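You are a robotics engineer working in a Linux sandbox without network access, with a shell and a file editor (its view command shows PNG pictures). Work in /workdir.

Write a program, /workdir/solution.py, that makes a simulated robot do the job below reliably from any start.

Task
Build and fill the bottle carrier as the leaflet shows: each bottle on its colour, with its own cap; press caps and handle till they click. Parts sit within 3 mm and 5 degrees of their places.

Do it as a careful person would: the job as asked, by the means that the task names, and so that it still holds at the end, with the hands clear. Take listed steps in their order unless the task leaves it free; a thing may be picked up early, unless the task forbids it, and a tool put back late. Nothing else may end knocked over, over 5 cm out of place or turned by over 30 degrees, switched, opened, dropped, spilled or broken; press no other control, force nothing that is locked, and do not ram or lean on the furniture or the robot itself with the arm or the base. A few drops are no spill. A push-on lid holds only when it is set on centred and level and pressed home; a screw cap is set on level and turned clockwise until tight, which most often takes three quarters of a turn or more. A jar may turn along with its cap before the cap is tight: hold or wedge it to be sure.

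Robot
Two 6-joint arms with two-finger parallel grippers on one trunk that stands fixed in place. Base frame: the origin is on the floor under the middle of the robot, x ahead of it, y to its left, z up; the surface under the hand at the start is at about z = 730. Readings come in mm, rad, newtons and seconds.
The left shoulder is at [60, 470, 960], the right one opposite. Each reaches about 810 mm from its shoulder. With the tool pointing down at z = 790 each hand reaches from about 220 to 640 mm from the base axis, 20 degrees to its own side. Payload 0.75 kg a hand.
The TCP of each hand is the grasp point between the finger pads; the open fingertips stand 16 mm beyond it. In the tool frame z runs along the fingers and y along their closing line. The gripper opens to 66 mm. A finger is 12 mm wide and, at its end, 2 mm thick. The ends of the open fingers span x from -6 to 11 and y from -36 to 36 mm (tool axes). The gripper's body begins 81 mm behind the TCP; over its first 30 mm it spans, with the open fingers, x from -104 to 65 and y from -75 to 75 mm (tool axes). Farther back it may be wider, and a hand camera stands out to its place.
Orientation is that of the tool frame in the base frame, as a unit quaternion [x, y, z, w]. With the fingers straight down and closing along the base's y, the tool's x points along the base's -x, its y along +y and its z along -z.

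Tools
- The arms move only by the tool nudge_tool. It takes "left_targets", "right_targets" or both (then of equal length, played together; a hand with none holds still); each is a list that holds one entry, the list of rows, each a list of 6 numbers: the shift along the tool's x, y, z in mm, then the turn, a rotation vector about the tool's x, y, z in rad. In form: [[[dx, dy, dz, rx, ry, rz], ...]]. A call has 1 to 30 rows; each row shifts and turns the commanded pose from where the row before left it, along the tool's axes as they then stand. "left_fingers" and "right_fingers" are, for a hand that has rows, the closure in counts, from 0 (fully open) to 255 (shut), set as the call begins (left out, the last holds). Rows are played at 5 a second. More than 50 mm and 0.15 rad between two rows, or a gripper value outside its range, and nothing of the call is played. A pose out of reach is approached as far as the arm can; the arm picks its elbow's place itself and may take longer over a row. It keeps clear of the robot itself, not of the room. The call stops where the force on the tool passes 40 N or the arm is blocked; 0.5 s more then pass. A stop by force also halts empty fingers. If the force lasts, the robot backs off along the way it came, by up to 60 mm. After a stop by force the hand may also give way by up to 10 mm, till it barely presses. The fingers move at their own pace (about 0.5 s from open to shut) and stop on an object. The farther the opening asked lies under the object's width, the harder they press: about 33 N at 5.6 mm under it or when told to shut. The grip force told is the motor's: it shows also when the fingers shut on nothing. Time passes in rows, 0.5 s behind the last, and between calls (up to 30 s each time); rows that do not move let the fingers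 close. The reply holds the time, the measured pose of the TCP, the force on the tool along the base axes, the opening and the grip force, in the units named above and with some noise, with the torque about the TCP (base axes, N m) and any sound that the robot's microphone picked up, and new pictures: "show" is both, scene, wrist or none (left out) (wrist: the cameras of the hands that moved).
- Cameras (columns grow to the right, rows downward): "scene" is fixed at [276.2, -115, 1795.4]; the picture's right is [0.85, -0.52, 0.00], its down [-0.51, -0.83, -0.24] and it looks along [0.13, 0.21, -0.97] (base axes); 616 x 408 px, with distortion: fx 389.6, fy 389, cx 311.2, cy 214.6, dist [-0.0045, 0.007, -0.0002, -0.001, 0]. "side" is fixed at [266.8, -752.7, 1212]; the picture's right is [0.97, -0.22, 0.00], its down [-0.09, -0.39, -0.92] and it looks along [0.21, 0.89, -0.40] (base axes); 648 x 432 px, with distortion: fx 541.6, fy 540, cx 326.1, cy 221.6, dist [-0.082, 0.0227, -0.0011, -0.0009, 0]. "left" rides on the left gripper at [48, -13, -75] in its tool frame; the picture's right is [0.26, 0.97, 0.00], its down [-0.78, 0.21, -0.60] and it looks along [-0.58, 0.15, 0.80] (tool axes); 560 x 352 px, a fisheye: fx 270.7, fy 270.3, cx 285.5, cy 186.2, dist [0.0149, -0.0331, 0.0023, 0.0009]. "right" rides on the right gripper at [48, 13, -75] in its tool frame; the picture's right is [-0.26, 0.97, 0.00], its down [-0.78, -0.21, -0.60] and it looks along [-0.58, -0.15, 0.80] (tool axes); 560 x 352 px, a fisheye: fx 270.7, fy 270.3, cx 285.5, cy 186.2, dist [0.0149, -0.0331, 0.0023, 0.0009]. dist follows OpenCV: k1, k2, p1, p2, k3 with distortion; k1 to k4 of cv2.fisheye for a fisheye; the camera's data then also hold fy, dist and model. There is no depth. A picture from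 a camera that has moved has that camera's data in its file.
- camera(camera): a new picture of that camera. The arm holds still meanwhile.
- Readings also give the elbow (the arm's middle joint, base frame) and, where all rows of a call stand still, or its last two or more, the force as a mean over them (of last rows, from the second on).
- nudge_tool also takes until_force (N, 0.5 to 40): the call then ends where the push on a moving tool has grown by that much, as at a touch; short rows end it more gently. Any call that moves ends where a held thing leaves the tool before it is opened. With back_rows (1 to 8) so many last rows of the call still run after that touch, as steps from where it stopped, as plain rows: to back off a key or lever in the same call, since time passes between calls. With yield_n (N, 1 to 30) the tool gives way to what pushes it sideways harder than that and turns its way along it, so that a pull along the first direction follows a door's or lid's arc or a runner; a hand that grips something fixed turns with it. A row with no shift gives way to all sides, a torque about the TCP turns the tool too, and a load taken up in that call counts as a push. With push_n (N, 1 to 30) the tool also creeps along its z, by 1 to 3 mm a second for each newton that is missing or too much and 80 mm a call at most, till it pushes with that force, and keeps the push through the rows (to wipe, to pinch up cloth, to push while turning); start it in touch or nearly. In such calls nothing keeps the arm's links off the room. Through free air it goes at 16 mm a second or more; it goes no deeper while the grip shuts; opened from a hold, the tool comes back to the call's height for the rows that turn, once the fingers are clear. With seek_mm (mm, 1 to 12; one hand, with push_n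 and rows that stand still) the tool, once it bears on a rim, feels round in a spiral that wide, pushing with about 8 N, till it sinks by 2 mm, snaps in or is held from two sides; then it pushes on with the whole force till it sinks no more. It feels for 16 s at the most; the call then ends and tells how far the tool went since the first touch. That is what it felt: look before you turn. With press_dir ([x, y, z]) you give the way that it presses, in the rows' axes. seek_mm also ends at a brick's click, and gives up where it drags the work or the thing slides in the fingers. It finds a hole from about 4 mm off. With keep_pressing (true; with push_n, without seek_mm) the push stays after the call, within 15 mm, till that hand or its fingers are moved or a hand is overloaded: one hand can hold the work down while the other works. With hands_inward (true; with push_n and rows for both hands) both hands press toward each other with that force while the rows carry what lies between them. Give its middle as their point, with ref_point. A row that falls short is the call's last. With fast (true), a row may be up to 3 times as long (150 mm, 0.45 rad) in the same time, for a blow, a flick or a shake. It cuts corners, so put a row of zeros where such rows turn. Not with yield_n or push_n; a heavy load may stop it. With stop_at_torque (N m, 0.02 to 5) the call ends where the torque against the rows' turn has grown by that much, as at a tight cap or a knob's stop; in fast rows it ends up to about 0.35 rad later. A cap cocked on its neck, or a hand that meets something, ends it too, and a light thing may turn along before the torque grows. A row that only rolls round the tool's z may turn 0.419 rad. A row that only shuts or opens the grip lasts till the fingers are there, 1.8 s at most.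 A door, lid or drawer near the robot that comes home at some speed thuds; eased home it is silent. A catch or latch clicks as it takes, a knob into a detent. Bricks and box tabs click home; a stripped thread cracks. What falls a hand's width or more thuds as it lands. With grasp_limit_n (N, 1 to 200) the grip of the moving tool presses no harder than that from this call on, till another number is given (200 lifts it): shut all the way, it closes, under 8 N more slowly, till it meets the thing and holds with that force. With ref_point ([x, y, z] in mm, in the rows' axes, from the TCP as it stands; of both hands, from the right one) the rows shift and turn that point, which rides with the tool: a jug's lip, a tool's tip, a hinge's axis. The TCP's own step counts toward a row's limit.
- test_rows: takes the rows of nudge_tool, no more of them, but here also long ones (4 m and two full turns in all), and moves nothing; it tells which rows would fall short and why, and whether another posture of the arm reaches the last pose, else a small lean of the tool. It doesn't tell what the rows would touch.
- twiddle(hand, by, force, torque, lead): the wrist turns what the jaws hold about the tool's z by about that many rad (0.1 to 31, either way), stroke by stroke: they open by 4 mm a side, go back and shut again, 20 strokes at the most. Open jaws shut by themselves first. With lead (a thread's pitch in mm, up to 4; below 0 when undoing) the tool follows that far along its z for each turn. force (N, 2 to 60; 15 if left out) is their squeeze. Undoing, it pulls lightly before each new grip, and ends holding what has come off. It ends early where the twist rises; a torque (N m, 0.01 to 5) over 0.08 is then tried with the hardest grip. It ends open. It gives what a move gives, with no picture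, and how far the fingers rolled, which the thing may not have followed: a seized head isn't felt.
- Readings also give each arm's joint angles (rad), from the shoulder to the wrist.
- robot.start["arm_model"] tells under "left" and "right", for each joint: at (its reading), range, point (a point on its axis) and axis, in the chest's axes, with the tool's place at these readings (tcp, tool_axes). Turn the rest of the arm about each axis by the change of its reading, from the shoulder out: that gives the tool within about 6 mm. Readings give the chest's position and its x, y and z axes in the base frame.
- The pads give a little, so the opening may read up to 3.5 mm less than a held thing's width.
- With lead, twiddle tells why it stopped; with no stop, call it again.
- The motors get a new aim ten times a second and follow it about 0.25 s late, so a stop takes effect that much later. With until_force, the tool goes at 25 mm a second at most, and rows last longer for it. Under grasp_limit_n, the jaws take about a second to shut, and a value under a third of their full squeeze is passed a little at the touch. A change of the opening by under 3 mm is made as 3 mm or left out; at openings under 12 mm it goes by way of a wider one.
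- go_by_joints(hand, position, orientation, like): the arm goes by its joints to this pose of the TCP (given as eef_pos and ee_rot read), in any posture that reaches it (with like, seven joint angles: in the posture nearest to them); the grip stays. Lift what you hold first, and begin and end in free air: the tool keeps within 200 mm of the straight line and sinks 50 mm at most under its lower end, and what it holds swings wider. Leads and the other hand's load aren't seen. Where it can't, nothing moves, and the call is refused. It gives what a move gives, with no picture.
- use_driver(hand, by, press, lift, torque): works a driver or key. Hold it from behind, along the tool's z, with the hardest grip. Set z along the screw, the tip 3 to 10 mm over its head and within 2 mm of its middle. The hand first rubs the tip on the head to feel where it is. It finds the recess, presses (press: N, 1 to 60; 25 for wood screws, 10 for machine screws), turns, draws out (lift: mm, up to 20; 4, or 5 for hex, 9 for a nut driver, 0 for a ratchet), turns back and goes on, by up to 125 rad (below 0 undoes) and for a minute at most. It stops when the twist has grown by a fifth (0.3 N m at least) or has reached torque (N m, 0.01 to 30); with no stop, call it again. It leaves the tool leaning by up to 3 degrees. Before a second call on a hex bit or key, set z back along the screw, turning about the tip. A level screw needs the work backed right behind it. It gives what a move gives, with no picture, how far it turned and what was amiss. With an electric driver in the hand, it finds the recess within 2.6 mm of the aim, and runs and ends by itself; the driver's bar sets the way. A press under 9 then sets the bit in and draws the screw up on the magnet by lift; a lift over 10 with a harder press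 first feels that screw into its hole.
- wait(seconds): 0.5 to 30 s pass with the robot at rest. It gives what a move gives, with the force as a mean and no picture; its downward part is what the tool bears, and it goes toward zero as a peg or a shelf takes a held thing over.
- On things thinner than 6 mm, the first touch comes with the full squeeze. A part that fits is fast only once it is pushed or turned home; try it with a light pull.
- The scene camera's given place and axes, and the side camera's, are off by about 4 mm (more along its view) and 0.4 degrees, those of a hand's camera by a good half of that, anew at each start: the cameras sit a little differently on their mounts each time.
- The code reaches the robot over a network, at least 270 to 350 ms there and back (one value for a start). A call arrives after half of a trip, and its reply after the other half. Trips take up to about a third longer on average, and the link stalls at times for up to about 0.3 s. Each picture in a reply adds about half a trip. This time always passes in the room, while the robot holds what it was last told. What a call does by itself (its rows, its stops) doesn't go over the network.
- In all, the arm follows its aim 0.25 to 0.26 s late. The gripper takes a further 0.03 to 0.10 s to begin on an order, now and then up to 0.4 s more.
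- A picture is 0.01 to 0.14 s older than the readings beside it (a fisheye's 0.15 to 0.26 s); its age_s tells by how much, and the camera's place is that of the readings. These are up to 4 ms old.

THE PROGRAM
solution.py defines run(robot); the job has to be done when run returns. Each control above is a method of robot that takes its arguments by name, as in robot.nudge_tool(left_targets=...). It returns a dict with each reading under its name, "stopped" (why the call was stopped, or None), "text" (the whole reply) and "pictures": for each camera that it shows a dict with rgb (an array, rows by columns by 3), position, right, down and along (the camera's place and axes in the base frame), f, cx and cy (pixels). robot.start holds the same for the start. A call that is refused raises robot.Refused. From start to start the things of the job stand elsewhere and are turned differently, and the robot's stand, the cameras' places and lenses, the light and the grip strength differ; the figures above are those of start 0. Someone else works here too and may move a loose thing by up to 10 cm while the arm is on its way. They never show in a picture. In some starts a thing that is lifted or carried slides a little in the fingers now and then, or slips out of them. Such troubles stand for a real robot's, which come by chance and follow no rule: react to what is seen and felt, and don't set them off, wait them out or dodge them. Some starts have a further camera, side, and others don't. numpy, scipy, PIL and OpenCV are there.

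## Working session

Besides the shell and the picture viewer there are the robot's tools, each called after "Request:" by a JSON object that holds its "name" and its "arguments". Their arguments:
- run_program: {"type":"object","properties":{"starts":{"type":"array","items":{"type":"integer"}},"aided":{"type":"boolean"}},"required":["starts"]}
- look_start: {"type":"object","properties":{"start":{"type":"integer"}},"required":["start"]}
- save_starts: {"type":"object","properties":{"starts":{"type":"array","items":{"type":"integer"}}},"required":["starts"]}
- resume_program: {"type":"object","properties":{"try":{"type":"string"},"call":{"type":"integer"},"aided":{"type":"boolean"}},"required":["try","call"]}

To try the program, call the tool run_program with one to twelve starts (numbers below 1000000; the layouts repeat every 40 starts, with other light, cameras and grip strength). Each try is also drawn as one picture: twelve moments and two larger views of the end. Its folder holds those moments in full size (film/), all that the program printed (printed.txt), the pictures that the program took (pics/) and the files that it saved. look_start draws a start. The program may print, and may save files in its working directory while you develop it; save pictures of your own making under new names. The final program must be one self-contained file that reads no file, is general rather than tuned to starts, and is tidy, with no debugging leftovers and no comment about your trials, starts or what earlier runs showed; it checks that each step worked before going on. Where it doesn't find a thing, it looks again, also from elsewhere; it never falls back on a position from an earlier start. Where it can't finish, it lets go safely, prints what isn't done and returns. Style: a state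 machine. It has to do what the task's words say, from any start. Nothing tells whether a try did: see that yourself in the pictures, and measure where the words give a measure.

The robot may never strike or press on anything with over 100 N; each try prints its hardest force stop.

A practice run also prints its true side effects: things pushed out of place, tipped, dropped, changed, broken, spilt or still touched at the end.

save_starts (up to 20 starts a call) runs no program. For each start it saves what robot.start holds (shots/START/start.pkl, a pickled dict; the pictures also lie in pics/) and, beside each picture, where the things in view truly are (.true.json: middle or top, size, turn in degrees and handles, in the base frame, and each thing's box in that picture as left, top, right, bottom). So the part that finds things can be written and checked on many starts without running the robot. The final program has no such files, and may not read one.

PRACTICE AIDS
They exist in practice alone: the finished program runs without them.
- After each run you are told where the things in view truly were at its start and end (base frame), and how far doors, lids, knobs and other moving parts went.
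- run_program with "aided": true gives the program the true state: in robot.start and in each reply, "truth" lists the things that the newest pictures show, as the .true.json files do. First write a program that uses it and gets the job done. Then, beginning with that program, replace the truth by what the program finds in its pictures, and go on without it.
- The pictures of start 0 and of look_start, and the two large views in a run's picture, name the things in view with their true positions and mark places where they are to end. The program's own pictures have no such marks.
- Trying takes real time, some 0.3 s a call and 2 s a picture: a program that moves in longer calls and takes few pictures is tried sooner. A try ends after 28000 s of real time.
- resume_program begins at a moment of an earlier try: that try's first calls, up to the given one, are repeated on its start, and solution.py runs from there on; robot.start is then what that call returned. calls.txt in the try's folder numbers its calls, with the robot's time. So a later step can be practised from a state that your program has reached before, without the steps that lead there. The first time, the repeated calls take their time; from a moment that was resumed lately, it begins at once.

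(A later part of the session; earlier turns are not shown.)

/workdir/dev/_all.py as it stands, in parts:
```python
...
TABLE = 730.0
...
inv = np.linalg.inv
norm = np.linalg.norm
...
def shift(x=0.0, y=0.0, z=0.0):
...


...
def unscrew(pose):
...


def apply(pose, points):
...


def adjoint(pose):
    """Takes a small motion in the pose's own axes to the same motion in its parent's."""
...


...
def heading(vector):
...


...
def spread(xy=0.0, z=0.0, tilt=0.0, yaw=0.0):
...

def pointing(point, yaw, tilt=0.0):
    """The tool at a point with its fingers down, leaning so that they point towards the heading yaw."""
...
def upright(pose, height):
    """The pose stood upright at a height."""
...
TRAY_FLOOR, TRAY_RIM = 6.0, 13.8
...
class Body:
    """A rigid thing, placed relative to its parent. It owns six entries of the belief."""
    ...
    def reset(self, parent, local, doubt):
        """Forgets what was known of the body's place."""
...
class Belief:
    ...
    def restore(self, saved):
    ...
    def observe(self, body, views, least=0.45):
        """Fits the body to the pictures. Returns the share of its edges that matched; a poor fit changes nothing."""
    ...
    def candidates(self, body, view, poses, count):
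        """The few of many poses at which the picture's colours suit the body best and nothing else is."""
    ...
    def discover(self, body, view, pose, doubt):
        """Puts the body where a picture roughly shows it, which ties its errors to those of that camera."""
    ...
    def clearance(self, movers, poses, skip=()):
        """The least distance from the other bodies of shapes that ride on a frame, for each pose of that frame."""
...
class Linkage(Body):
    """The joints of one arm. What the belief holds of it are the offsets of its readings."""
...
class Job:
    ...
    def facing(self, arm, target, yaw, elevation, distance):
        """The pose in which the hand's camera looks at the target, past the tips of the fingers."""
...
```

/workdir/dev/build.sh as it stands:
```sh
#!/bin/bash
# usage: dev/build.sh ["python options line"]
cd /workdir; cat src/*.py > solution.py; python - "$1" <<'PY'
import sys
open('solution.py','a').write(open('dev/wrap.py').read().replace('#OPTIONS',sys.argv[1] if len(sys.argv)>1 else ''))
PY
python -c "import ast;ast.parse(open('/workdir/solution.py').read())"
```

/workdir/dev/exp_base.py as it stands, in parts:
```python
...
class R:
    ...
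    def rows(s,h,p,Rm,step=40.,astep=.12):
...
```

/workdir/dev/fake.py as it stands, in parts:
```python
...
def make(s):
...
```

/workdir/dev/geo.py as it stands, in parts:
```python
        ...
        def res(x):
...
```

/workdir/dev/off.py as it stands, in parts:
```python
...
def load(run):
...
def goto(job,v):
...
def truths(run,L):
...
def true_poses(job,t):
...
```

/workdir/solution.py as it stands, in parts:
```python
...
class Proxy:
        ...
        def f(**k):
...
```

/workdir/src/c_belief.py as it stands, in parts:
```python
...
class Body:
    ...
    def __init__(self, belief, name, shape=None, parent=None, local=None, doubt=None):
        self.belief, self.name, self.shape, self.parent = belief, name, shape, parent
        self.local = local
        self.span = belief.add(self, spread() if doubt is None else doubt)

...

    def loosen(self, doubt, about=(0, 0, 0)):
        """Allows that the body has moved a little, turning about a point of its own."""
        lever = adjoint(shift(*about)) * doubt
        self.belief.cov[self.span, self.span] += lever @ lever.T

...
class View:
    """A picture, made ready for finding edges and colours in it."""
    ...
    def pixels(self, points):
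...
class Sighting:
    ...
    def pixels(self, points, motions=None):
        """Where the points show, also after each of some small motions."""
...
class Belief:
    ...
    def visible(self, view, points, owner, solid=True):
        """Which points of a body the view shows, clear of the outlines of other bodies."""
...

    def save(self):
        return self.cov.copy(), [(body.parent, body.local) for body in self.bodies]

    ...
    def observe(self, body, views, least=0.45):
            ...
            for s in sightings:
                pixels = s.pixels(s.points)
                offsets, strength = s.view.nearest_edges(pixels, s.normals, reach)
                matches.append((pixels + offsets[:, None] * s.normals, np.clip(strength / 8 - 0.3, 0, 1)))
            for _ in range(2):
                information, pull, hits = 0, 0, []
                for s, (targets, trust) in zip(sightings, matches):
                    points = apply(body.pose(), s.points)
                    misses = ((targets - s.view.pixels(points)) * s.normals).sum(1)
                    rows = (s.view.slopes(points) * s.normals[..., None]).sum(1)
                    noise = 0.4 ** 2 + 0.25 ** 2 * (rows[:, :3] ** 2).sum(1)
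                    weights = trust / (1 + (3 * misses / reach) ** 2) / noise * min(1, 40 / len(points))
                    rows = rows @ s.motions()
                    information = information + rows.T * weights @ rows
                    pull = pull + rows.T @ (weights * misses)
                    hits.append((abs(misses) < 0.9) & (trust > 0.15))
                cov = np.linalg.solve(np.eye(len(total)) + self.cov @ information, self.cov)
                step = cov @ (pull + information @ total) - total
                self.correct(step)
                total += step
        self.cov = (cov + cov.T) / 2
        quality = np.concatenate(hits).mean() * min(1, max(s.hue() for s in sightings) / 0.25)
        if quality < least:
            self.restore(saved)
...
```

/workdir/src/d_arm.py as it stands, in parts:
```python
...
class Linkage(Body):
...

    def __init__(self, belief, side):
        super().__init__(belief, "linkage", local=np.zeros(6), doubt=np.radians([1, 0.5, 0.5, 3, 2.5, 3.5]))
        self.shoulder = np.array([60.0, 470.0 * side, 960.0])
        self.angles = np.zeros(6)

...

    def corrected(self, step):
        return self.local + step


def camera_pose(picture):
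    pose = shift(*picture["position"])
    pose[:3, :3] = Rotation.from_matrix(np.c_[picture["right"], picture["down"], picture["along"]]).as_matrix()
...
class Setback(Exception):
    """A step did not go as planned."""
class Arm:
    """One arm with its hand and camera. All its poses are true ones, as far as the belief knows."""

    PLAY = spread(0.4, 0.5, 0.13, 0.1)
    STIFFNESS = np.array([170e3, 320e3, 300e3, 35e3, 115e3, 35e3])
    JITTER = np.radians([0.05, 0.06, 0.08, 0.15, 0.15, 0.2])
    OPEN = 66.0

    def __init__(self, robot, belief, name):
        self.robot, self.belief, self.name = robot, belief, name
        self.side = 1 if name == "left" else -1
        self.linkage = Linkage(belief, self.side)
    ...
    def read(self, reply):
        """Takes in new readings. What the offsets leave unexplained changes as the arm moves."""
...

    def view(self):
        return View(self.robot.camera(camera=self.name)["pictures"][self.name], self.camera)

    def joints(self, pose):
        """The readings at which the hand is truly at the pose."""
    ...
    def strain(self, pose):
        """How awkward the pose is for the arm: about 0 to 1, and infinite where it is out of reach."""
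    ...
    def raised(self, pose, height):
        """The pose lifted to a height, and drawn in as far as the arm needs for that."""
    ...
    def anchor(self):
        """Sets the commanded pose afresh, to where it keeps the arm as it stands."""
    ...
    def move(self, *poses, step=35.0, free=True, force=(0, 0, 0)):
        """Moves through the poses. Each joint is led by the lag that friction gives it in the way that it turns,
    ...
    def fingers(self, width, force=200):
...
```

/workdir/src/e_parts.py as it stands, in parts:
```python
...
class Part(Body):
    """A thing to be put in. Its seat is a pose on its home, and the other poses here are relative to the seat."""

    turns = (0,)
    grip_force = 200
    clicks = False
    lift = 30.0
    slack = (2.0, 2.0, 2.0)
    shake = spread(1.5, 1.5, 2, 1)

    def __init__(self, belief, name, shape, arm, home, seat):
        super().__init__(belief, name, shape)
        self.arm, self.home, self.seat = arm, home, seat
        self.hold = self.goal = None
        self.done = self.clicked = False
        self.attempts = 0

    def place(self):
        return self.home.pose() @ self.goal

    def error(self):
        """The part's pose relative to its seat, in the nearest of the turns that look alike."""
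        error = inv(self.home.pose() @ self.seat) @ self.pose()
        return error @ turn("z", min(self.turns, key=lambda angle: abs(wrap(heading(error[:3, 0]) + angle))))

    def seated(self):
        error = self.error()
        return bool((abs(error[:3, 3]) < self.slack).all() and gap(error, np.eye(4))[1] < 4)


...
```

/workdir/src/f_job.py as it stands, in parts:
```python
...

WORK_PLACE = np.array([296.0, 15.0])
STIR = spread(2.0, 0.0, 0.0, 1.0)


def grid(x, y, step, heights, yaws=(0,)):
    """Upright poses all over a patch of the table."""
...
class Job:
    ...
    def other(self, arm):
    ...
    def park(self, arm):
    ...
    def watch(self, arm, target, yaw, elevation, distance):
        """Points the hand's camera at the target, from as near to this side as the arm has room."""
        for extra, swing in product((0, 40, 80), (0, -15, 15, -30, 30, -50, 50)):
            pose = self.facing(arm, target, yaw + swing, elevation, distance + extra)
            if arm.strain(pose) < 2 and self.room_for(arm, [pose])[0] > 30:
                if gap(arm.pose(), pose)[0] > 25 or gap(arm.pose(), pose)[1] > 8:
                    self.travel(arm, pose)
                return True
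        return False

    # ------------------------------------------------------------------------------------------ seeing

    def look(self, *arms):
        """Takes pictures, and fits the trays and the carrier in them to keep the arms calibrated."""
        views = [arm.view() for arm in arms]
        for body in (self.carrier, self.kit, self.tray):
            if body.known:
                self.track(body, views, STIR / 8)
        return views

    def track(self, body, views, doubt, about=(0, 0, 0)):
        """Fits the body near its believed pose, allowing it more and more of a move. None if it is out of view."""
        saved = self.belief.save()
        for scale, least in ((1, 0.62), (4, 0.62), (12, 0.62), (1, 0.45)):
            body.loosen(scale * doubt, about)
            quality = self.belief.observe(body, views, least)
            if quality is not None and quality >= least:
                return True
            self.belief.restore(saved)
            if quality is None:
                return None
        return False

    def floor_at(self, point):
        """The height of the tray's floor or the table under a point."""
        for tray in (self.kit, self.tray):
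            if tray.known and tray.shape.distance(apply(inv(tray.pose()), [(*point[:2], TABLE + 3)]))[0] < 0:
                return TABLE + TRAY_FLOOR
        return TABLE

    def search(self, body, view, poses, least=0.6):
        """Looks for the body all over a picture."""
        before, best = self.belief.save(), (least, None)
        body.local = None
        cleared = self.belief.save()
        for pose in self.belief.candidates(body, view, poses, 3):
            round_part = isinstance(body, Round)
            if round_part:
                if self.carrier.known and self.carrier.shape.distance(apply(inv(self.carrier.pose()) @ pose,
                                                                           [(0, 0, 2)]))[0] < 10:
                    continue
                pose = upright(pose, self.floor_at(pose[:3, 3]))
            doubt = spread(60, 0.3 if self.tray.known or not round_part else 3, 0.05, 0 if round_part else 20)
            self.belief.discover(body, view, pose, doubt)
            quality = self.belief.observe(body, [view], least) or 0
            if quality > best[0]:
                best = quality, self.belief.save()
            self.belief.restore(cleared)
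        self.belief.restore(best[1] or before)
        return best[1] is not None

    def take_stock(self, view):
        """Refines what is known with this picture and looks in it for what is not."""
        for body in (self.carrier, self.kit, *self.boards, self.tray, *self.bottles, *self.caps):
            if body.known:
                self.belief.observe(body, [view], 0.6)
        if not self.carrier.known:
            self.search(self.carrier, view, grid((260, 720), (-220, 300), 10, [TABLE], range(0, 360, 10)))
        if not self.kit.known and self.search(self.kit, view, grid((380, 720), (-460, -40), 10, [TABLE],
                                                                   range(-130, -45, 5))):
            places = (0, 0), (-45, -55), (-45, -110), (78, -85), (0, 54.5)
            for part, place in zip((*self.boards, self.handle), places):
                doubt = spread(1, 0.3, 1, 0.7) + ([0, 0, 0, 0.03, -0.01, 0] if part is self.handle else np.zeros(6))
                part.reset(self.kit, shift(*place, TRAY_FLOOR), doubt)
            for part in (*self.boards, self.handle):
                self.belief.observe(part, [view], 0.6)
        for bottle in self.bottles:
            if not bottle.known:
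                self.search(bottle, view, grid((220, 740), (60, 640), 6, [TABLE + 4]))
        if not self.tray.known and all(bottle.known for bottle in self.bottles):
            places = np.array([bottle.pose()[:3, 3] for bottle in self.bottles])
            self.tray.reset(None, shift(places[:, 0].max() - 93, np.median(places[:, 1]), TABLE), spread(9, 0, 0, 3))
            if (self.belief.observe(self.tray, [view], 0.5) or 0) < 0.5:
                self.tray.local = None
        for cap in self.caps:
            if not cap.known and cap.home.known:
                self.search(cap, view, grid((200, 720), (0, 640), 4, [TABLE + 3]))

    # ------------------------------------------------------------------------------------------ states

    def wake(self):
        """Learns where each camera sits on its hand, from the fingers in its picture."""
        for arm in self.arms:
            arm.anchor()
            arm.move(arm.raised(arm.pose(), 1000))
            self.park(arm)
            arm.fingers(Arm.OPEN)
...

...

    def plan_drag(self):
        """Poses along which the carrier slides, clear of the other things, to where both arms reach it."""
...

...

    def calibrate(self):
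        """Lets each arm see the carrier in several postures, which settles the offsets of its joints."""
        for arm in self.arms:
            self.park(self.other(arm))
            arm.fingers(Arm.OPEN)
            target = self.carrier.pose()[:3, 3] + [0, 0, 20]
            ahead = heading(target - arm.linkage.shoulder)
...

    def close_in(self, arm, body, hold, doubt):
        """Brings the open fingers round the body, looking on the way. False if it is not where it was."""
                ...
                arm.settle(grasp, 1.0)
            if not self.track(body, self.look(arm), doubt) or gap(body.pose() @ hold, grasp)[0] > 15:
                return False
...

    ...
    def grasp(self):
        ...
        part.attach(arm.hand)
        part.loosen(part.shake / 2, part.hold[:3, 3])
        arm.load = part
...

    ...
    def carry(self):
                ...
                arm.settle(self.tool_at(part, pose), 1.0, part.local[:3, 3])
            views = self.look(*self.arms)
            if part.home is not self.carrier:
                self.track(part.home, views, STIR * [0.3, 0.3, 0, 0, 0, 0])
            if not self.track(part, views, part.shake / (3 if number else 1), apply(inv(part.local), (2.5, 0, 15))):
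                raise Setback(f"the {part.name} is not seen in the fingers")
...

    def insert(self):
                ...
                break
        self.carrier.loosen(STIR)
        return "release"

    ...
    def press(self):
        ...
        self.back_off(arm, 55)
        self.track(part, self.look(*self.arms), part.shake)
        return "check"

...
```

```bash
cd /workdir; python - <<'E'
s=open('src/c_belief.py').read()
s=s.replace('''    def loosen(self, doubt, about=(0, 0, 0)):
        """Allows that the body has moved a little, turning about a point of its own."""
        lever = adjoint(shift(*about)) * doubt
''','''    def loosen(self, doubt, axes=None):
        """Allows that the body has moved a little, along and about its own axes or the given ones."""
        lever = (np.eye(6) if axes is None else adjoint(inv(self.pose()) @ axes)) * doubt
''')
s=s.replace('''        self.local = local
        self.span = belief.add''','''        self.local, self.sightings = local, 0
        self.span = belief.add''')
s=s.replace('''    def save(self):''','''    def exposure(self, body, view):
        """The share of the body that is in the picture with nothing else before it."""
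        return self.visible(view, apply(body.pose(), body.shape.skin), body, solid=False).mean()

    def save(self):''')
s=s.replace('''                    misses = ((targets - s.view.pixels(points)) * s.normals).sum(1)
''','''                    pixels = s.view.pixels(points)
                    misses = ((targets - pixels) * s.normals).sum(1)
''')
s=s.replace('''                    rows = rows @ s.motions()
                    information = information + rows.T * weights @ rows
                    pull = pull + rows.T @ (weights * misses)
''','''                    bias = np.c_[0.2 * s.normals, 0.003 * ((pixels - pixels.mean(0)) * s.normals).sum(1)]
                    terms = np.c_[rows, misses]
                    shared = bias.T * weights @ terms
                    sums = terms.T * weights @ terms - shared.T @ inv(bias.T * weights @ bias + np.eye(3)) @ shared
                    motions = s.motions()
                    information = information + motions.T @ sums[:6, :6] @ motions
                    pull = pull + motions.T @ sums[:6, 6]
''')
open('src/c_belief.py','w').write(s)
s=open('src/d_arm.py').read()
s=s.replace("np.radians([1, 0.5, 0.5, 3, 2.5, 3.5])","np.radians([1, 1, 1.2, 3, 2.5, 3.5])")
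s=s.replace("PLAY = spread(0.4, 0.5, 0.13, 0.1)","PLAY = spread(0.6, 0.6, 0.15, 0.12)")
open('src/d_arm.py','w').write(s)
E
cd dev; cat > st.py <<'E'
from fake import *
def expo(job,arm,st,bodies):
    target,yaw,el,dist=st
    pose=job.facing(arm,np.array([*target,750.]),yaw,el,dist)
    if not arm.strain(pose)<2: return None
    arm.linkage.angles=arm.joints(pose)
    v=View(job.robot.start['pictures'][arm.name],arm.camera)
    return [job.belief.exposure(b,v) for b in bodies]
jobs=[make(s) for s in range(40)]
for j in jobs:
    for a in j.arms: a.linkage.angles=a.joints(pointing((200,600*a.side,1100),0))
def ev(side,sts,f):
    for st in sts:
        r=[expo(j,getattr(j,side),st,f(j)) for j in jobs]
        if r[0] is None: print(st,'unreach'); continue
        r=np.array(r); print(st,'min',r.min(0).round(2),'n>0.6',(r>0.6).sum(0))
        for j in jobs: a=getattr(j,side); a.linkage.angles=a.joints(pointing((200,600*a.side,1100),0))
if __name__=='__main__':
    ev('right',[((490,-240),y,e,d) for y in (0,25) for e in (65,78) for d in (350,420)],lambda j:[j.kit,*j.boards,j.handle])
    ev('left',[((500,50),y,e,d) for y in (-45,-20) for e in (65,78) for d in (350,420)],lambda j:[j.carrier])
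    ev('left',[((520,330),y,e,d) for y in (0,-20) for e in (60,75) for d in (350,420)]+[((380,320),0,88,400),((380,320),-40,80,420)],lambda j:[*j.bottles,*j.caps])
E
time python st.py
```

```text
((490, -240), 0, 65, 350) min [0.5  0.36 0.18 0.69 0.78 0.49] n>0.6 [24 18 19 40 40 28]
((490, -240), 0, 65, 420) min [0.58 0.4  0.23 0.7  0.81 0.51] n>0.6 [28 20 23 40 40 32]
((490, -240), 0, 78, 350) min [0.54 0.36 0.14 0.7  0.81 0.44] n>0.6 [27 18 19 40 40 24]
((490, -240), 0, 78, 420) min [0.59 0.37 0.2  0.7  0.81 0.49] n>0.6 [31 20 23 40 40 26]
((490, -240), 25, 65, 350) min [0.59 0.4  0.25 0.11 0.81 0.58] n>0.6 [38 24 17 22 40 38]
((490, -240), 25, 65, 420) min [0.61 0.44 0.31 0.16 0.81 0.65] n>0.6 [40 36 20 23 40 40]
((490, -240), 25, 78, 350) min [0.61 0.39 0.24 0.12 0.81 0.56] n>0.6 [40 24 18 23 40 34]
((490, -240), 25, 78, 420) min [0.63 0.42 0.3  0.15 0.81 0.59] n>0.6 [40 35 20 26 40 38]
((500, 50), -45, 65, 350) min [0.5] n>0.6 [35]
((500, 50), -45, 65, 420) min [0.55] n>0.6 [37]
((500, 50), -45, 78, 350) unreach
((500, 50), -45, 78, 420) unreach
((500, 50), -20, 65, 350) min [0.52] n>0.6 [31]
((500, 50), -20, 65, 420) min [0.56] n>0.6 [38]
((500, 50), -20, 78, 350) unreach
((500, 50), -20, 78, 420) unreach
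((520, 330), 0, 60, 350) min [0.55 0.63 0.01 0.   0.65 0.6  0.69 0.   0.56 0.67 0.4  0.  ] n>0.6 [34 40 16 18 40 39 40  8 39 40 39  0]
((520, 330), 0, 60, 420) min [0.71 0.67 0.01 0.   0.86 0.66 0.69 0.   0.64 0.67 0.67 0.  ] n>0.6 [40 40 17 19 40 40 40 11 40 40 40  0]
((520, 330), 0, 75, 350) min [0.52 0.78 0.   0.   0.49 0.67 0.69 0.   0.56 0.67 0.41 0.  ] n>0.6 [32 40 21 17 36 40 40  8 39 40 39  0]
((520, 330), 0, 75, 420) min [0.71 0.8  0.   0.   0.85 0.8  0.69 0.   0.64 0.67 0.67 0.  ] n>0.6 [40 40 23 19 40 40 40 10 40 40 40  0]
((520, 330), -20, 60, 350) min [0.63 0.27 0.   0.29 0.36 0.62 0.2  0.   0.   0.   0.53 0.  ] n>0.6 [40 24 18 34 26 40 28 14 39 37 34  0]
((520, 330), -20, 60, 420) min [0.78 0.52 0.01 0.44 0.61 0.68 0.2  0.   0.23 0.43 0.67 0.  ] n>0.6 [40 36 18 34 40 40 28 20 39 38 40  0]
((520, 330), -20, 75, 350) min [0.55 0.15 0.   0.22 0.42 0.79 0.17 0.   0.   0.   0.46 0.  ] n>0.6 [38 24 18 33 26 40 27 14 39 36 31  0]
((520, 330), -20, 75, 420) min [0.75 0.4  0.   0.37 0.62 0.81 0.14 0.   0.23 0.43 0.66 0.  ] n>0.6 [40 35 18 34 40 40 27 20 39 38 40  0]
((380, 320), 0, 88, 400) min [0.86 0.76 0.01 0.31 0.86 0.76 0.   0.09 0.   0.13 0.57 0.69] n>0.6 [40 40 19 29 40 40 18 33 39 39 39 40]
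((380, 320), -40, 80, 420) min [0.51 0.   0.86 0.74 0.   0.22 0.69 0.   0.49 0.67 0.67 0.69] n>0.6 [38 20 40 40 21 29 40 27 35 40 40 40]
real	0m55.023s
user	0m45.675s
sys	0m5.475s
```

```bash
cd /workdir; python - <<'E'
s=open('src/f_job.py').read()
a=s.index('    # ------------------------------------------------------------------------------------------ seeing')
b=s.index('    def plan_drag(self):')
new='''    # ------------------------------------------------------------------------------------------ seeing

    def look(self, *arms, skip=()):
        """Takes pictures, and fits the nearest things in them to keep the arms calibrated."""
        views = [arm.view() for arm in arms]
        for view in views:
            eye = view.camera.pose()[:3, 3]
            near = [body for body in (self.carrier, *self.parts)
                    if body.known and body not in skip and self.belief.exposure(body, view) > 0.3]
            near.sort(key=lambda body: norm(apply(body.pose(), body.shape.skin) - eye, axis=1).min())
            for body in near[:4]:
                self.belief.observe(body, [view], 0.7)
        return views

    def track(self, body, views, doubt, axes=None, scales=(1, 3, 8)):
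        """Fits the body near its believed pose, allowing it more and more of a move. None if it is out of view."""
        before, best = self.belief.save(), (0.55, None)
        for number, scale in enumerate(scales):
            body.loosen(scale * doubt, axes)
            quality = self.belief.observe(body, views)
            if quality is not None and quality - 0.06 * number > best[0]:
                best = quality - 0.06 * number, self.belief.save()
            self.belief.restore(before)
            if quality is None or best[0] > 0.8:
                break
        self.belief.restore(best[1] or before)
        return True if best[1] else None if quality is None else False

    def floor_at(self, point):
        """The height of the tray's floor or the table under a point."""
        for tray in (self.kit, self.tray):
            if tray.known and tray.shape.distance(apply(inv(tray.pose()), [(*point[:2], TABLE + 3)]))[0] < 0:
                return TABLE + TRAY_FLOOR
        return TABLE

    def search(self, body, view, poses, least=0.75):
        """Looks for the body all over a picture."""
        before, best = self.belief.save(), (least, None)
        body.local = None
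        cleared = self.belief.save()
        for pose in self.belief.candidates(body, view, poses, 3):
            round_part = isinstance(body, Round)
            if round_part and self.tray.known:
                pose = upright(pose, self.floor_at(pose[:3, 3]))
            self.belief.discover(body, view, pose, spread(60, 0.3, 0.05, 0 if round_part else 20))
            quality = self.belief.observe(body, [view], least) or 0
            if quality > best[0] and self.belief.exposure(body, view) > (0.55 if body is not self.carrier else 0.4):
                if not round_part or self.belief.clearance([(body.shape, np.eye(4))], [body.pose()],
                                                           (body, self.tray, self.room))[0] > -4:
                    best = quality, self.belief.save()
            self.belief.restore(cleared)
        self.belief.restore(best[1] or before)
        return best[1] is not None

    def take_stock(self, view):
        """Refines what is known with this picture and looks in it for what is not, or is not where it was."""
        def missing(body):
            if not body.known:
                return True
            shown = self.belief.exposure(body, view)
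            return shown > 0.3 and not self.track(body, [view], STIR / 8, scales=(1, 12)) and shown > 0.55

        if missing(self.carrier):
            self.search(self.carrier, view, grid((220, 720), (-220, 300), 10, [TABLE], range(0, 360, 10)))
        if not self.kit.known and self.search(self.kit, view, grid((380, 720), (-460, -40), 10, [TABLE],
                                                                   range(-130, -45, 5)), 0.8):
            places = (0, 0), (-45, -55), (-45, -110), (78, -85), (0, 54.5)
            for part, place in zip((*self.boards, self.handle), places):
                doubt = spread(1, 0.3, 1, 0.7) + ([0, 0, 0, 0.03, -0.01, 0] if part is self.handle else np.zeros(6))
                part.reset(self.kit, shift(*place, TRAY_FLOOR), doubt)
        for part in (*self.boards, self.handle):
            missing(part)
        for bottle in sorted(self.bottles, key=lambda bottle: not bottle.known):
            if missing(bottle):
                self.search(bottle, view, grid((220, 740), (60, 640), 6, [TABLE + TRAY_FLOOR]), 0.7)
        if not self.tray.known and all(bottle.known for bottle in self.bottles):
            places = np.array([bottle.pose()[:3, 3] for bottle in self.bottles])
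            self.tray.reset(None, shift(np.sort(places[:, 0])[-2] - 93, np.median(places[:, 1]), TABLE),
                            spread(9, 0, 0, 3))
            if self.belief.exposure(self.tray, view) < 0.4 or (self.belief.observe(self.tray, [view], 0.75) or 0) < 0.75:
                self.tray.local = None
        for cap in self.caps:
            if self.tray.known and missing(cap):
                self.search(cap, view, grid((200, 720), (0, 640), 4, [TABLE + 3]))

    def circle_carrier(self, arm, distance):
        """Lets the arm see the carrier in several postures, which settles the offsets of its joints."""
        self.park(self.other(arm))
        arm.fingers(Arm.OPEN)
        target = self.carrier.pose()[:3, 3] + [0, 0, 20]
        ahead = heading(target - arm.linkage.shoulder)
        for swing, elevation in ((0, 50), (55, 65), (-55, 65)):
            if self.watch(arm, target, ahead + swing, elevation, distance):
                view = arm.view()
                arm.linkage.doubt_more()
                self.belief.observe(arm.hand, [view])
                self.track(self.carrier, [view], STIR / 4, scales=(1, 10, 30))

    # ------------------------------------------------------------------------------------------ states

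    def wake(self):
        """Learns where each camera sits on its hand, from the fingers in its picture."""
        for arm in self.arms:
            arm.anchor()
            arm.move(arm.raised(arm.pose(), 1000))
            self.park(arm)
            arm.fingers(Arm.OPEN)
            self.belief.observe(arm.hand, [arm.view()])
        return "orient"

    def orient(self):
        """Finds the carrier and calibrates both arms on it."""
        stations = [(self.left, (500, 50), -35, 65, 380), (self.left, (560, 150), -20, 60, 330),
                    (self.right, (500, -30), 45, 65, 350), (self.right, (380, 50), 60, 70, 350)]
        for arm, target, yaw, elevation, distance in stations:
            if arm is self.right:
                self.park(self.left)
            if self.watch(arm, np.array([*target, TABLE + 20]), yaw, elevation, distance) and self.search(
                    self.carrier, arm.view(), grid((220, 720), (-220, 300), 10, [TABLE], range(0, 360, 10))):
                self.circle_carrier(arm, 300)
                self.circle_carrier(self.other(arm), 300)
                return "survey"
        raise Setback("the carrier is not to be found")

    def survey(self):
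        """Finds both trays and all parts."""
        kit = [(490, -240, 25, 78, 420), (500, -220, 0, 65, 350), (480, -320, 0, 75, 400), (520, -140, 30, 65, 380)]
        tray = [(540, 330, 0, 70, 400), (480, 270, -25, 70, 400), (380, 330, 0, 88, 400), (380, 200, -50, 80, 380),
                (420, 480, 20, 80, 350), (600, 330, -30, 55, 280), (280, 330, -60, 80, 350), (600, 240, 10, 55, 300)]
        for arm, stations, things in ((self.right, kit, [self.kit]), (self.left, tray, self.bottles + self.caps)):
            self.park(self.other(arm))
            for number, (x, y, yaw, elevation, distance) in enumerate(stations):
                if number < 2 or not all(thing.known for thing in things):
                    if self.watch(arm, np.array([x, y, TABLE + 20]), yaw, elevation, distance):
                        self.take_stock(arm.view())
        return "draw"

'''
s=s[:a]+new+s[b:]
a=s.index('    def calibrate(self):'); b=s.index('    def close_in(')
s=s[:a]+'''    def calibrate(self):
        for arm in self.arms:
            self.circle_carrier(arm, 210)
        return "choose"

'''+s[b:]
s=s.replace("if not self.track(body, self.look(arm), doubt) or","if not self.track(body, self.look(arm, skip=[body]), doubt) or")
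s=s.replace("part.loosen(part.shake / 2, part.hold[:3, 3])","part.loosen(part.shake / 2, arm.pads())")
s=s.replace("""            views = self.look(*self.arms)
            if part.home is not self.carrier:
                self.track(part.home, views, STIR * [0.3, 0.3, 0, 0, 0, 0])
            if not self.track(part, views, part.shake / (3 if number else 1), apply(inv(part.local), (2.5, 0, 15))):""",
"""            views = self.look(*self.arms, skip=[part, part.home])
            self.track(part.home, views, STIR / 4 * [1, 1, 0, 0, 0, part.home is self.carrier])
            if not self.track(part, views, SLIDE / (3 if number else 1), arm.pads()):""")
s=s.replace("STIR = spread(2.0, 0.0, 0.0, 1.0)\n","STIR = spread(2.0, 0.0, 0.0, 1.0)\nSLIDE = np.array([1.5, 0.5, 1.5, *np.radians([1.5, 3, 1])])\n")
s=s.replace("WORK_PLACE = np.array([296.0, 15.0])","WORK_PLACE = np.array([305.0, 10.0])")
s=s.replace("""        views = self.look(*self.arms)
        self.track(part, views, part.shake)
""","""        views = self.look(*self.arms, skip=[part, self.carrier])
        self.track(self.carrier, views, STIR / 2)
        self.track(part, views, part.shake)
""")
s=s.replace("self.track(part, self.look(*self.arms), part.shake)","self.track(part, self.look(*self.arms, skip=[part]), part.shake)")
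s=s.replace("        self.carrier.loosen(STIR)\n        return \"release\"","        return \"release\"")
open('src/f_job.py','w').write(s)
s=open('src/d_arm.py').read()
s=s.replace('''    def corrected(self, step):
        return self.local + step
''','''    def corrected(self, step):
        return self.local + step

    def doubt_more(self):
        self.belief.cov[self.span, self.span] += np.diag(np.square(0.06 * self.DOUBT))
''')
s=s.replace('''    def __init__(self, belief, side):
        super().__init__(belief, "linkage", local=np.zeros(6), doubt=np.radians([1, 1, 1.2, 3, 2.5, 3.5]))''','''    DOUBT = np.radians([1, 1, 1.2, 3, 2.5, 3.5])

    def __init__(self, belief, side):
        super().__init__(belief, "linkage", local=np.zeros(6), doubt=self.DOUBT)''')
s=s.replace('''    def view(self):''','''    def pads(self):
        """The tool's axes at the place where the fingers pinch."""
        return self.pose() @ shift(2.5, 0, 14)

    def view(self):''')
open('src/d_arm.py','w').write(s)
s=open('src/e_parts.py').read()
s=s.replace("    lift = 30.0\n","    lift = 40.0\n")
open('src/e_parts.py','w').write(s)
E
dev/build.sh "UNTIL='job.state==\"draw\"'"
```

```text
(no output)
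```

Request:
{"name": "run_program", "arguments": {"starts": [1,2,5], "aided": true}}

```text
start 1: the program ran to its end; ended at 62 s after 34 calls; force stops 0; side effects: none; picture: runs/012_start1/film.png
truly, at the start (base frame, mm): plywood carrier base middle [578.0, 63.0, 755.0], turned 5.0 degrees; long divider middle [584.0, -193.0, 766.0], turned -96.0 degrees; short divider middle [533.0, -143.0, 766.0], turned -96.0 degrees; short divider middle [479.0, -138.0, 766.0], turned -96.0 degrees; picnic name plate middle [491.0, -262.0, 765.0], turned -96.0 degrees; red juice bottle middle [575.0, 375.0, 789.0], turned -90.0 degrees; orange juice bottle middle [652.0, 451.0, 789.0], turned -90.0 degrees; yellow juice bottle middle [575.0, 299.0, 789.0], turned -90.0 degrees; green juice bottle middle [652.0, 299.0, 789.0], turned -90.0 degrees; blue juice bottle middle [575.0, 451.0, 789.0], turned -90.0 degrees; purple juice bottle middle [652.0, 375.0, 789.0], turned -90.0 degrees; red juice cap middle [497.0, 299.0, 744.0], turned 107.0 degrees; orange juice cap middle [377.0, 278.0, 738.0], turned 72.0 degrees; yellow juice cap middle [517.0, 463.0, 744.0], turned 97.0 degrees; green juice cap middle [465.0, 463.0, 744.0], turned -90.0 degrees; blue juice cap middle [513.0, 357.0, 744.0], turned -90.0 degrees
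truly, at the end (base frame, mm): plywood carrier base middle [578.0, 63.0, 755.0], turned 5.0 degrees; long divider middle [584.0, -193.0, 766.0], turned -96.0 degrees; short divider middle [533.0, -143.0, 766.0], turned -96.0 degrees; short divider middle [479.0, -138.0, 766.0], turned -96.0 degrees; picnic name plate middle [491.0, -262.0, 765.0], turned -96.0 degrees; red juice bottle middle [575.0, 375.0, 789.0], turned -90.0 degrees; orange juice bottle middle [652.0, 451.0, 789.0], turned -90.0 degrees; yellow juice bottle middle [575.0, 299.0, 789.0], turned -90.0 degrees; green juice bottle middle [652.0, 299.0, 789.0], turned -90.0 degrees; blue juice bottle middle [575.0, 451.0, 789.0], turned -90.0 degrees; purple juice bottle middle [652.0, 375.0, 789.0], turned -90.0 degrees; red juice cap middle [497.0, 299.0, 744.0], turned 107.0 degrees; orange juice cap middle [377.0, 278.0, 738.0], turned 72.0 degrees; yellow juice cap middle [517.0, 463.0, 744.0], turned 97.0 degrees; green juice cap middle [465.0, 463.0, 744.0], turned -90.0 degrees; blue juice cap middle [513.0, 357.0, 744.0], turned -90.0 degrees

start 2: the program ran to its end; ended at 91 s after 44 calls; force stops 0; side effects: none; picture: runs/012_start2/film.png
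truly, at the start (base frame, mm): plywood carrier base middle [530.0, 72.0, 755.0], turned -173.0 degrees; long divider middle [521.0, -169.0, 766.0], turned -91.0 degrees; short divider middle [467.0, -123.0, 766.0], turned -91.0 degrees; short divider middle [412.0, -122.0, 766.0], turned -91.0 degrees; picnic name plate middle [435.0, -246.0, 765.0], turned -91.0 degrees; red juice bottle middle [525.0, 375.0, 789.0], turned -90.0 degrees; orange juice bottle middle [602.0, 451.0, 789.0], turned -90.0 degrees; yellow juice bottle middle [525.0, 299.0, 789.0], turned -90.0 degrees; green juice bottle middle [602.0, 299.0, 789.0], turned -90.0 degrees; blue juice bottle middle [525.0, 451.0, 789.0], turned -90.0 degrees; purple juice bottle middle [602.0, 375.0, 789.0], turned -90.0 degrees; red juice cap middle [463.0, 287.0, 744.0], turned -90.0 degrees; orange juice cap middle [239.0, 312.0, 738.0], turned 112.0 degrees; yellow juice cap middle [463.0, 427.0, 744.0], turned -90.0 degrees; green juice cap middle [415.0, 463.0, 744.0], turned -90.0 degrees; blue juice cap middle [463.0, 357.0, 744.0], turned -90.0 degrees
truly, at the end (base frame, mm): plywood carrier base middle [530.0, 72.0, 755.0], turned -173.0 degrees; long divider middle [521.0, -169.0, 766.0], turned -91.0 degrees; short divider middle [467.0, -123.0, 766.0], turned -91.0 degrees; short divider middle [412.0, -122.0, 766.0], turned -91.0 degrees; picnic name plate middle [435.0, -246.0, 765.0], turned -91.0 degrees; red juice bottle middle [525.0, 375.0, 789.0], turned -90.0 degrees; orange juice bottle middle [602.0, 451.0, 789.0], turned -90.0 degrees; yellow juice bottle middle [525.0, 299.0, 789.0], turned -90.0 degrees; green juice bottle middle [602.0, 299.0, 789.0], turned -90.0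 degrees; blue juice bottle middle [525.0, 451.0, 789.0], turned -90.0 degrees; purple juice bottle middle [602.0, 375.0, 789.0], turned -90.0 degrees; red juice cap middle [463.0, 287.0, 744.0], turned -90.0 degrees; orange juice cap middle [239.0, 312.0, 738.0], turned 112.0 degrees; yellow juice cap middle [463.0, 427.0, 744.0], turned -90.0 degrees; green juice cap middle [415.0, 463.0, 744.0], turned -90.0 degrees; blue juice cap middle [463.0, 357.0, 744.0], turned -90.0 degrees

start 5: the program ran to its end; ended at 74 s after 38 calls; force stops 0; side effects: none; picture: runs/012_start5/film.png
truly, at the start (base frame, mm): plywood carrier base middle [518.0, 18.0, 755.0], turned -12.0 degrees; long divider middle [528.0, -281.0, 766.0], turned -87.0 degrees; short divider middle [470.0, -240.0, 766.0], turned -87.0 degrees; short divider middle [415.0, -243.0, 766.0], turned -87.0 degrees; picnic name plate middle [448.0, -365.0, 765.0], turned -87.0 degrees; red juice bottle middle [525.0, 275.0, 789.0], turned -90.0 degrees; orange juice bottle middle [602.0, 351.0, 789.0], turned -90.0 degrees; yellow juice bottle middle [525.0, 199.0, 789.0], turned -90.0 degrees; green juice bottle middle [602.0, 199.0, 789.0], turned -90.0 degrees; blue juice bottle middle [499.0, 361.0, 789.0], turned 137.0 degrees; purple juice bottle middle [602.0, 275.0, 789.0], turned -90.0 degrees; red juice cap middle [463.0, 187.0, 744.0], turned -90.0 degrees; orange juice cap middle [300.0, 181.0, 738.0], turned 177.0 degrees; yellow juice cap middle [430.0, 309.0, 744.0], turned 75.0 degrees; green juice cap middle [384.0, 416.0, 738.0], turned -104.0 degrees; blue juice cap middle [463.0, 257.0, 744.0], turned -90.0 degrees
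truly, at the end (base frame, mm): plywood carrier base middle [518.0, 18.0, 755.0], turned -12.0 degrees; long divider middle [528.0, -281.0, 766.0], turned -87.0 degrees; short divider middle [470.0, -240.0, 766.0], turned -87.0 degrees; short divider middle [415.0, -243.0, 766.0], turned -87.0 degrees; picnic name plate middle [448.0, -365.0, 765.0], turned -87.0 degrees; red juice bottle middle [525.0, 275.0, 789.0], turned -90.0 degrees; orange juice bottle middle [602.0, 351.0, 789.0], turned -90.0 degrees; yellow juice bottle middle [525.0, 199.0, 789.0], turned -90.0 degrees; green juice bottle middle [602.0, 199.0, 789.0], turned -90.0 degrees; blue juice bottle middle [499.0, 361.0, 789.0], turned 137.0 degrees; purple juice bottle middle [602.0, 275.0, 789.0], turned -90.0 degrees; red juice cap middle [463.0, 187.0, 744.0], turned -90.0 degrees; orange juice cap middle [300.0, 181.0, 738.0], turned 177.0 degrees; yellow juice cap middle [430.0, 309.0, 744.0], turned 75.0 degrees; green juice cap middle [384.0, 416.0, 738.0], turned -104.0 degrees; blue juice cap middle [463.0, 257.0, 744.0], turned -90.0 degrees
```

```bash
cd /workdir/dev; python ev.py ../runs/012_start*; grep "END left \[\|END right \[" ../runs/012_start*/out.txt | cut -c1-80;  grep -c END ../runs/012_start*/out.txt; grep "== " ../runs/012_start*/out.txt | cut -c9-; grep "obs" ../runs/012_start2/out.txt | grep "cap\|white" | cut -c10-80 | head -50
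```

```text
../runs/012_start1 ca(1,2) lodi(3,2) napl(4,1) rebo(1,2) orbo(1,3) yebo(1,1) grbo(2,2) blbo(0,3) pubo(1,2) reca(0,1) orca(-1,2) yeca(-2,2) grca(-1,2) blca(-0,1)
../runs/012_start2 ca(-0,-5) lodi(-2,-5) napl(-3,-3) rebo(4,-7) orbo(4,-8) yebo(3,-8) grbo(3,-8) blbo(4,-7) pubo(4,-8) reca(2,-6) orca(4,-4) yeca(4,-7) grca(4,-7) blca(3,-7)
../runs/012_start5 ca(1,2) lodi(2,2) napl(2,2) rebo(1,0) orbo(0,1) yebo(2,-0) grbo(-0,1) blbo(-0,1) pubo(1,0) reca(-0,1) orca(2,-0) yeca(-1,-0) grca(-1,-1) blca(0,-0)
../runs/012_start1/out.txt:END left [ 1.  -0.3  0.4 -2.3 -0.3  1.8] [[0.22, 0.39
../runs/012_start1/out.txt:END right [ 1.3 -0.   0.3 -2.5 -2.  -2.8] [[0.26, 0.1
../runs/012_start2/out.txt:END left [ 0.4 -0.5  0.9 -3.  -2.2 -3.1] [[0.12, 0.35
../runs/012_start2/out.txt:END right [-0.5  0.2 -0.  -0.3  1.8 -1.7] [[0.13, 0.2
../runs/012_start5/out.txt:END left [ 0.9 -0.2  0.3 -1.9  0.1 -1.4] [[0.23, 0.2,
../runs/012_start5/out.txt:END right [-0.1  0.   0.1  0.5 -0.7  0.8] [[0.17, 0.3
../runs/012_start1/out.txt:25
../runs/012_start2/out.txt:25
../runs/012_start5/out.txt:25
012_start1/out.txt:== 0 wake  t=0 real=0 cpu=1
012_start1/out.txt:== 10 orient  t=13 real=9 cpu=1
012_start1/out.txt:== 24 survey  t=39 real=29 cpu=4
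012_start1/out.txt:== 34 draw  t=62 real=54 cpu=11
012_start2/out.txt:== 0 wake  t=0 real=0 cpu=1
012_start2/out.txt:== 10 orient  t=14 real=10 cpu=1
012_start2/out.txt:== 24 survey  t=42 real=32 cpu=4
012_start2/out.txt:== 44 draw  t=91 real=85 cpu=17
012_start5/out.txt:== 0 wake  t=0 real=0 cpu=1
012_start5/out.txt:== 10 orient  t=14 real=9 cpu=1
012_start5/out.txt:== 24 survey  t=41 real=30 cpu=4
012_start5/out.txt:== 38 draw  t=73 real=67 cpu=14
 white tray ['0032l'] q=0.97 [ 0.1  0.2  0.   0.   0.  -1. ]
 red cap ['0032l'] q=0.88 [-3.4  1.2  0.1 -0.  -0.  -0. ]
 red cap ['0032l'] q=0.92 [-1.9  1.3 -0.1  0.   0.   0. ]
 orange cap ['0032l'] q=0.94 [-0.8 -0.8 -0.1  0.   0.   0. ]
 orange cap ['0032l'] q=0.50 REJ 
 orange cap ['0032l'] q=0.74 REJ 
 yellow cap ['0032l'] q=1.00 [-1.6  0.3 -0.   0.   0.  -0. ]
 yellow cap ['0032l'] q=1.00 [ 0.8  4.  -0.   0.   0.  -0. ]
 yellow cap ['0032l'] q=0.55 REJ 
 green cap ['0032l'] q=0.98 [-0.8 -2.4  0.  -0.  -0.   0. ]
 blue cap ['0032l'] q=0.91 [-2.9 -1.9  0.1  0.  -0.   0. ]
 blue cap ['0032l'] q=0.69 REJ 
 blue cap ['0032l'] q=0.26 REJ 
 red cap ['0034l'] q=0.73 [ 0.2 -0.3 -0.  -0.  -0.   0. ]
 red cap ['0034l'] q=0.80 [ 0.6 -0.7 -0.  -0.  -0.  -0. ]
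 orange cap ['0034l'] q=0.52 REJ 
 yellow cap ['0034l'] q=1.00 [-0.1 -0.  -0.   0.  -0.   0. ]
 green cap ['0034l'] q=0.93 [-0.1 -0.3  0.  -0.   0.  -0. ]
 blue cap ['0034l'] q=0.88 [ 0.5  0.2  0.   0.  -0.   0. ]
 purple cap ['0034l'] q=0.91 [-0.9  1.1  0.  -0.   0.  -0. ]
 red cap ['0036l'] q=0.76 [-0.2  0.3  0.  -0.  -0.   0. ]
 red cap ['0036l'] q=0.81 [-0.9  0.8  0.1 -0.  -0.   0. ]
 orange cap ['0036l'] q=0.74 REJ 
 orange cap ['0036l'] q=0.50 REJ 
 yellow cap ['0036l'] q=0.93 [ 0.  -0.1 -0.   0.  -0.  -0. ]
 green cap ['0036l'] q=0.88 [ 0.1 -0.   0.  -0.  -0.   0. ]
 blue cap ['0036l'] q=0.90 [ 0.2  0.1 -0.   0.  -0.   0. ]
 purple cap ['0036l'] q=1.00 [-0.6  1.6  0.1 -0.   0.   0. ]
 red cap ['0038l'] q=0.76 [ 0.  -0.3 -0.   0.  -0.  -0. ]
 red cap ['0038l'] q=0.76 [-0.  -0.8  0.   0.  -0.   0. ]
 orange cap ['0038l'] q=0.94 [-1.6  1.3 -0.  -0.  -0.  -0. ]
 orange cap ['0038l'] q=0.62 REJ 
 orange cap ['0038l'] q=0.48 REJ 
 yellow cap ['0038l'] q=1.00 [ 0.1 -0.2 -0.1  0.  -0.  -0. ]
 green cap ['0038l'] q=0.93 [ 0.  -0.2 -0.  -0.  -0.  -0. ]
 blue cap ['0038l'] q=0.98 [-0.1 -0.1 -0.1  0.  -0.  -0. ]
 purple cap ['0038l'] q=0.97 [-0.3 -0.7  0.   0.  -0.   0. ]
 red cap ['0040l'] q=0.88 [-0.1  0.4 -0.1 -0.  -0.  -0. ]
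 orange cap ['0040l'] q=0.71 REJ 
 yellow cap ['0040l'] q=0.94 [-0.1  0.4 -0.1  0.  -0.  -0. ]
 green cap ['0040l'] q=0.72 [-0.6 -0.2  0.1 -0.  -0.  -0. ]
 green cap ['0040l'] q=0.84 [-1.7 -0.4  0.1 -0.  -0.   0. ]
 blue cap ['0040l'] q=0.83 [-0.3  0.3 -0.1 -0.   0.  -0. ]
 red cap ['0042l'] q=0.95 [ 0.2  0.1 -0.1  0.  -0.  -0. ]
 orange cap ['0042l'] q=0.94 [-3.1  3.2 -0.1  0.  -0.   0. ]
 orange cap ['0042l'] q=0.42 REJ 
 orange cap ['0042l'] q=0.83 [ 0.2  3.4  0.  -0.   0.  -0. ]
 red cap ['0044l'] q=0.88 [-0.5  0.1 -0.1 -0.  -0.  -0. ]
 orange cap ['0044l'] q=0.81 [-1.2  0.   0.1 -0.   0.  -0. ]
 orange cap ['0044l'] q=0.92 [-3.9  4.7 -0.  -0.  -0.   0. ]
```

```bash
cd /workdir/dev; python - <<'E'
from lib import *
for s in range(0,14):
    st=pickle.load(open(f'../shots/{s}/start.pkl','rb'))
    m=st['arm_model']['left']
    print(s,st['chest position'],np.round(st['chest axes'],4)[0],st['left_elbow'], [j['point'] for j in m['joints']][:2] if 'joints' in m else m.keys())
E
```

```text
0 [-0.1, -0.2, 960.0] [ 1. -0.  0.] [147.0, 432.0, 1251.1] dict_keys(['at', 'range', 'point', 'axis', 'slides', 'tcp', 'tool_axes'])
1 [-0.0, 0.1, 959.9] [ 1. -0.  0.] [110.1, 439.1, 1260.0] dict_keys(['at', 'range', 'point', 'axis', 'slides', 'tcp', 'tool_axes'])
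2 [-0.0, -0.2, 960.1] [ 1. -0.  0.] [90.1, 453.9, 1264.0] dict_keys(['at', 'range', 'point', 'axis', 'slides', 'tcp', 'tool_axes'])
3 [-0.0, -0.0, 960.0] [ 1. -0.  0.] [93.0, 524.9, 1258.9] dict_keys(['at', 'range', 'point', 'axis', 'slides', 'tcp', 'tool_axes'])
4 [-0.2, -0.0, 960.0] [ 1. -0.  0.] [142.0, 445.9, 1253.9] dict_keys(['at', 'range', 'point', 'axis', 'slides', 'tcp', 'tool_axes'])
5 [0.1, 0.1, 959.8] [ 1. -0.  0.] [145.0, 415.0, 1248.9] dict_keys(['at', 'range', 'point', 'axis', 'slides', 'tcp', 'tool_axes'])
6 [-0.1, -0.1, 960.0] [ 1. -0.  0.] [143.1, 422.9, 1251.1] dict_keys(['at', 'range', 'point', 'axis', 'slides', 'tcp', 'tool_axes'])
7 [0.1, 0.1, 959.9] [ 1. -0.  0.] [109.1, 412.0, 1255.9] dict_keys(['at', 'range', 'point', 'axis', 'slides', 'tcp', 'tool_axes'])
8 [-0.1, -0.1, 960.1] [1. 0. 0.] [126.1, 389.0, 1247.0] dict_keys(['at', 'range', 'point', 'axis', 'slides', 'tcp', 'tool_axes'])
9 [-0.1, -0.0, 960.1] [1. 0. 0.] [132.9, 406.9, 1250.1] dict_keys(['at', 'range', 'point', 'axis', 'slides', 'tcp', 'tool_axes'])
10 [-0.0, -0.1, 960.1] [ 1. -0.  0.] [148.1, 409.0, 1246.8] dict_keys(['at', 'range', 'point', 'axis', 'slides', 'tcp', 'tool_axes'])
11 [-0.1, -0.1, 960.1] [ 1. -0.  0.] [97.0, 529.0, 1258.1] dict_keys(['at', 'range', 'point', 'axis', 'slides', 'tcp', 'tool_axes'])
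12 [0.0, 0.0, 959.9] [ 1. -0.  0.] [39.8, 449.0, 1264.1] dict_keys(['at', 'range', 'point', 'axis', 'slides', 'tcp', 'tool_axes'])
13 [0.0, 0.0, 959.9] [ 1. -0.  0.] [154.0, 384.0, 1237.9] dict_keys(['at', 'range', 'point', 'axis', 'slides', 'tcp', 'tool_axes'])
```

```bash
cd /workdir/dev; cat > b2.py <<'E'
from off import *
import off
for s in (2,1):
  for base in (0,1):
    run=f'../runs/012_start{s}'; job,V,L=load(run); P=true_poses(job,truths(run,L)); B=job.belief
    for a in job.arms:
        lk=a.linkage; bs=Body(B,'base',None,None,shift(*lk.shoulder),spread(5,3,.3,0)*base); lk.base=bs
        def pose(lk=lk): return lk.base.pose()@shift(*-lk.shoulder)@Linkage.pose(lk)
        def motions(lk=lk): return Linkage.motions(lk)+lk.base.motions()
        lk.pose=pose; lk.motions=motions
    for b,p in P.items(): b.reset(None,p,spread(0.4,0.1,0.05,0 if isinstance(b,Round) else .4))
    prior=B.cov.copy()
    for it in range(2):
        B.cov=prior.copy(); res=[]
        for v in V:
            w=goto(job,v); a=getattr(job,v[1]); B.observe(a.hand,[w])
            if v[0]>10:
                for b in (job.carrier,*job.caps[::2],*job.boards,*job.bottles[::2]):
                    if b.known and B.exposure(b,w)>.4: B.observe(b,[w],0.75)
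                res.append(unscrew(a.hand.local)*[1,1,1,57,57,57])
    print(s,base,[np.degrees(a.linkage.local).round(1) for a in job.arms],[unscrew(shift(*-a.linkage.shoulder)@a.linkage.base.local)*[1,1,1,57,57,57] for a in job.arms],np.std(res,0))
E
time OMP_NUM_THREADS=1 python b2.py
```

```text
2 0 [array([ 0.9, -0.9,  1.1, -3.1, -1.7, -3.3]), array([-0.3,  0.8, -1.1, -0.3,  2.1, -2.1])] [array([0., 0., 0., 0., 0., 0.]), array([0., 0., 0., 0., 0., 0.])] [0.48 0.62 0.59 0.13 0.1  0.08]
2 1 [array([ 1.1, -0. , -0.1, -2.9, -1.7, -3. ]), array([ 0.2,  0.1,  0. , -0.3,  1.7, -1.6])] [array([-6.9 ,  1.6 ,  2.63, -0.26,  0.45, -0.  ]), array([ 5.65, -1.19,  1.09, -0.06,  0.02,  0.  ])] [0.14 0.17 0.22 0.03 0.04 0.05]
1 0 [array([ 0.9, -0.2,  0.2, -2.4, -0.2,  1.9]), array([ 1.2, -0.4,  0.9, -2.5, -2. , -2.6])] [array([0., 0., 0., 0., 0., 0.]), array([0., 0., 0., 0., 0., 0.])] [0.1  0.28 0.25 0.04 0.03 0.02]
1 1 [array([ 0.8,  0.1,  0.1, -2.3, -0.4,  1.9]), array([ 0.7,  0.2,  0.2, -2.5, -2.2, -3. ])] [array([-1.01,  1.27,  1.62, -0.16,  0.18,  0.  ]), array([-6.77,  1.77,  1.09, -0.06, -0.09,  0.  ])] [0.08 0.15 0.21 0.02 0.03 0.02]
real	0m42.810s
user	0m37.767s
sys	0m0.833s
```

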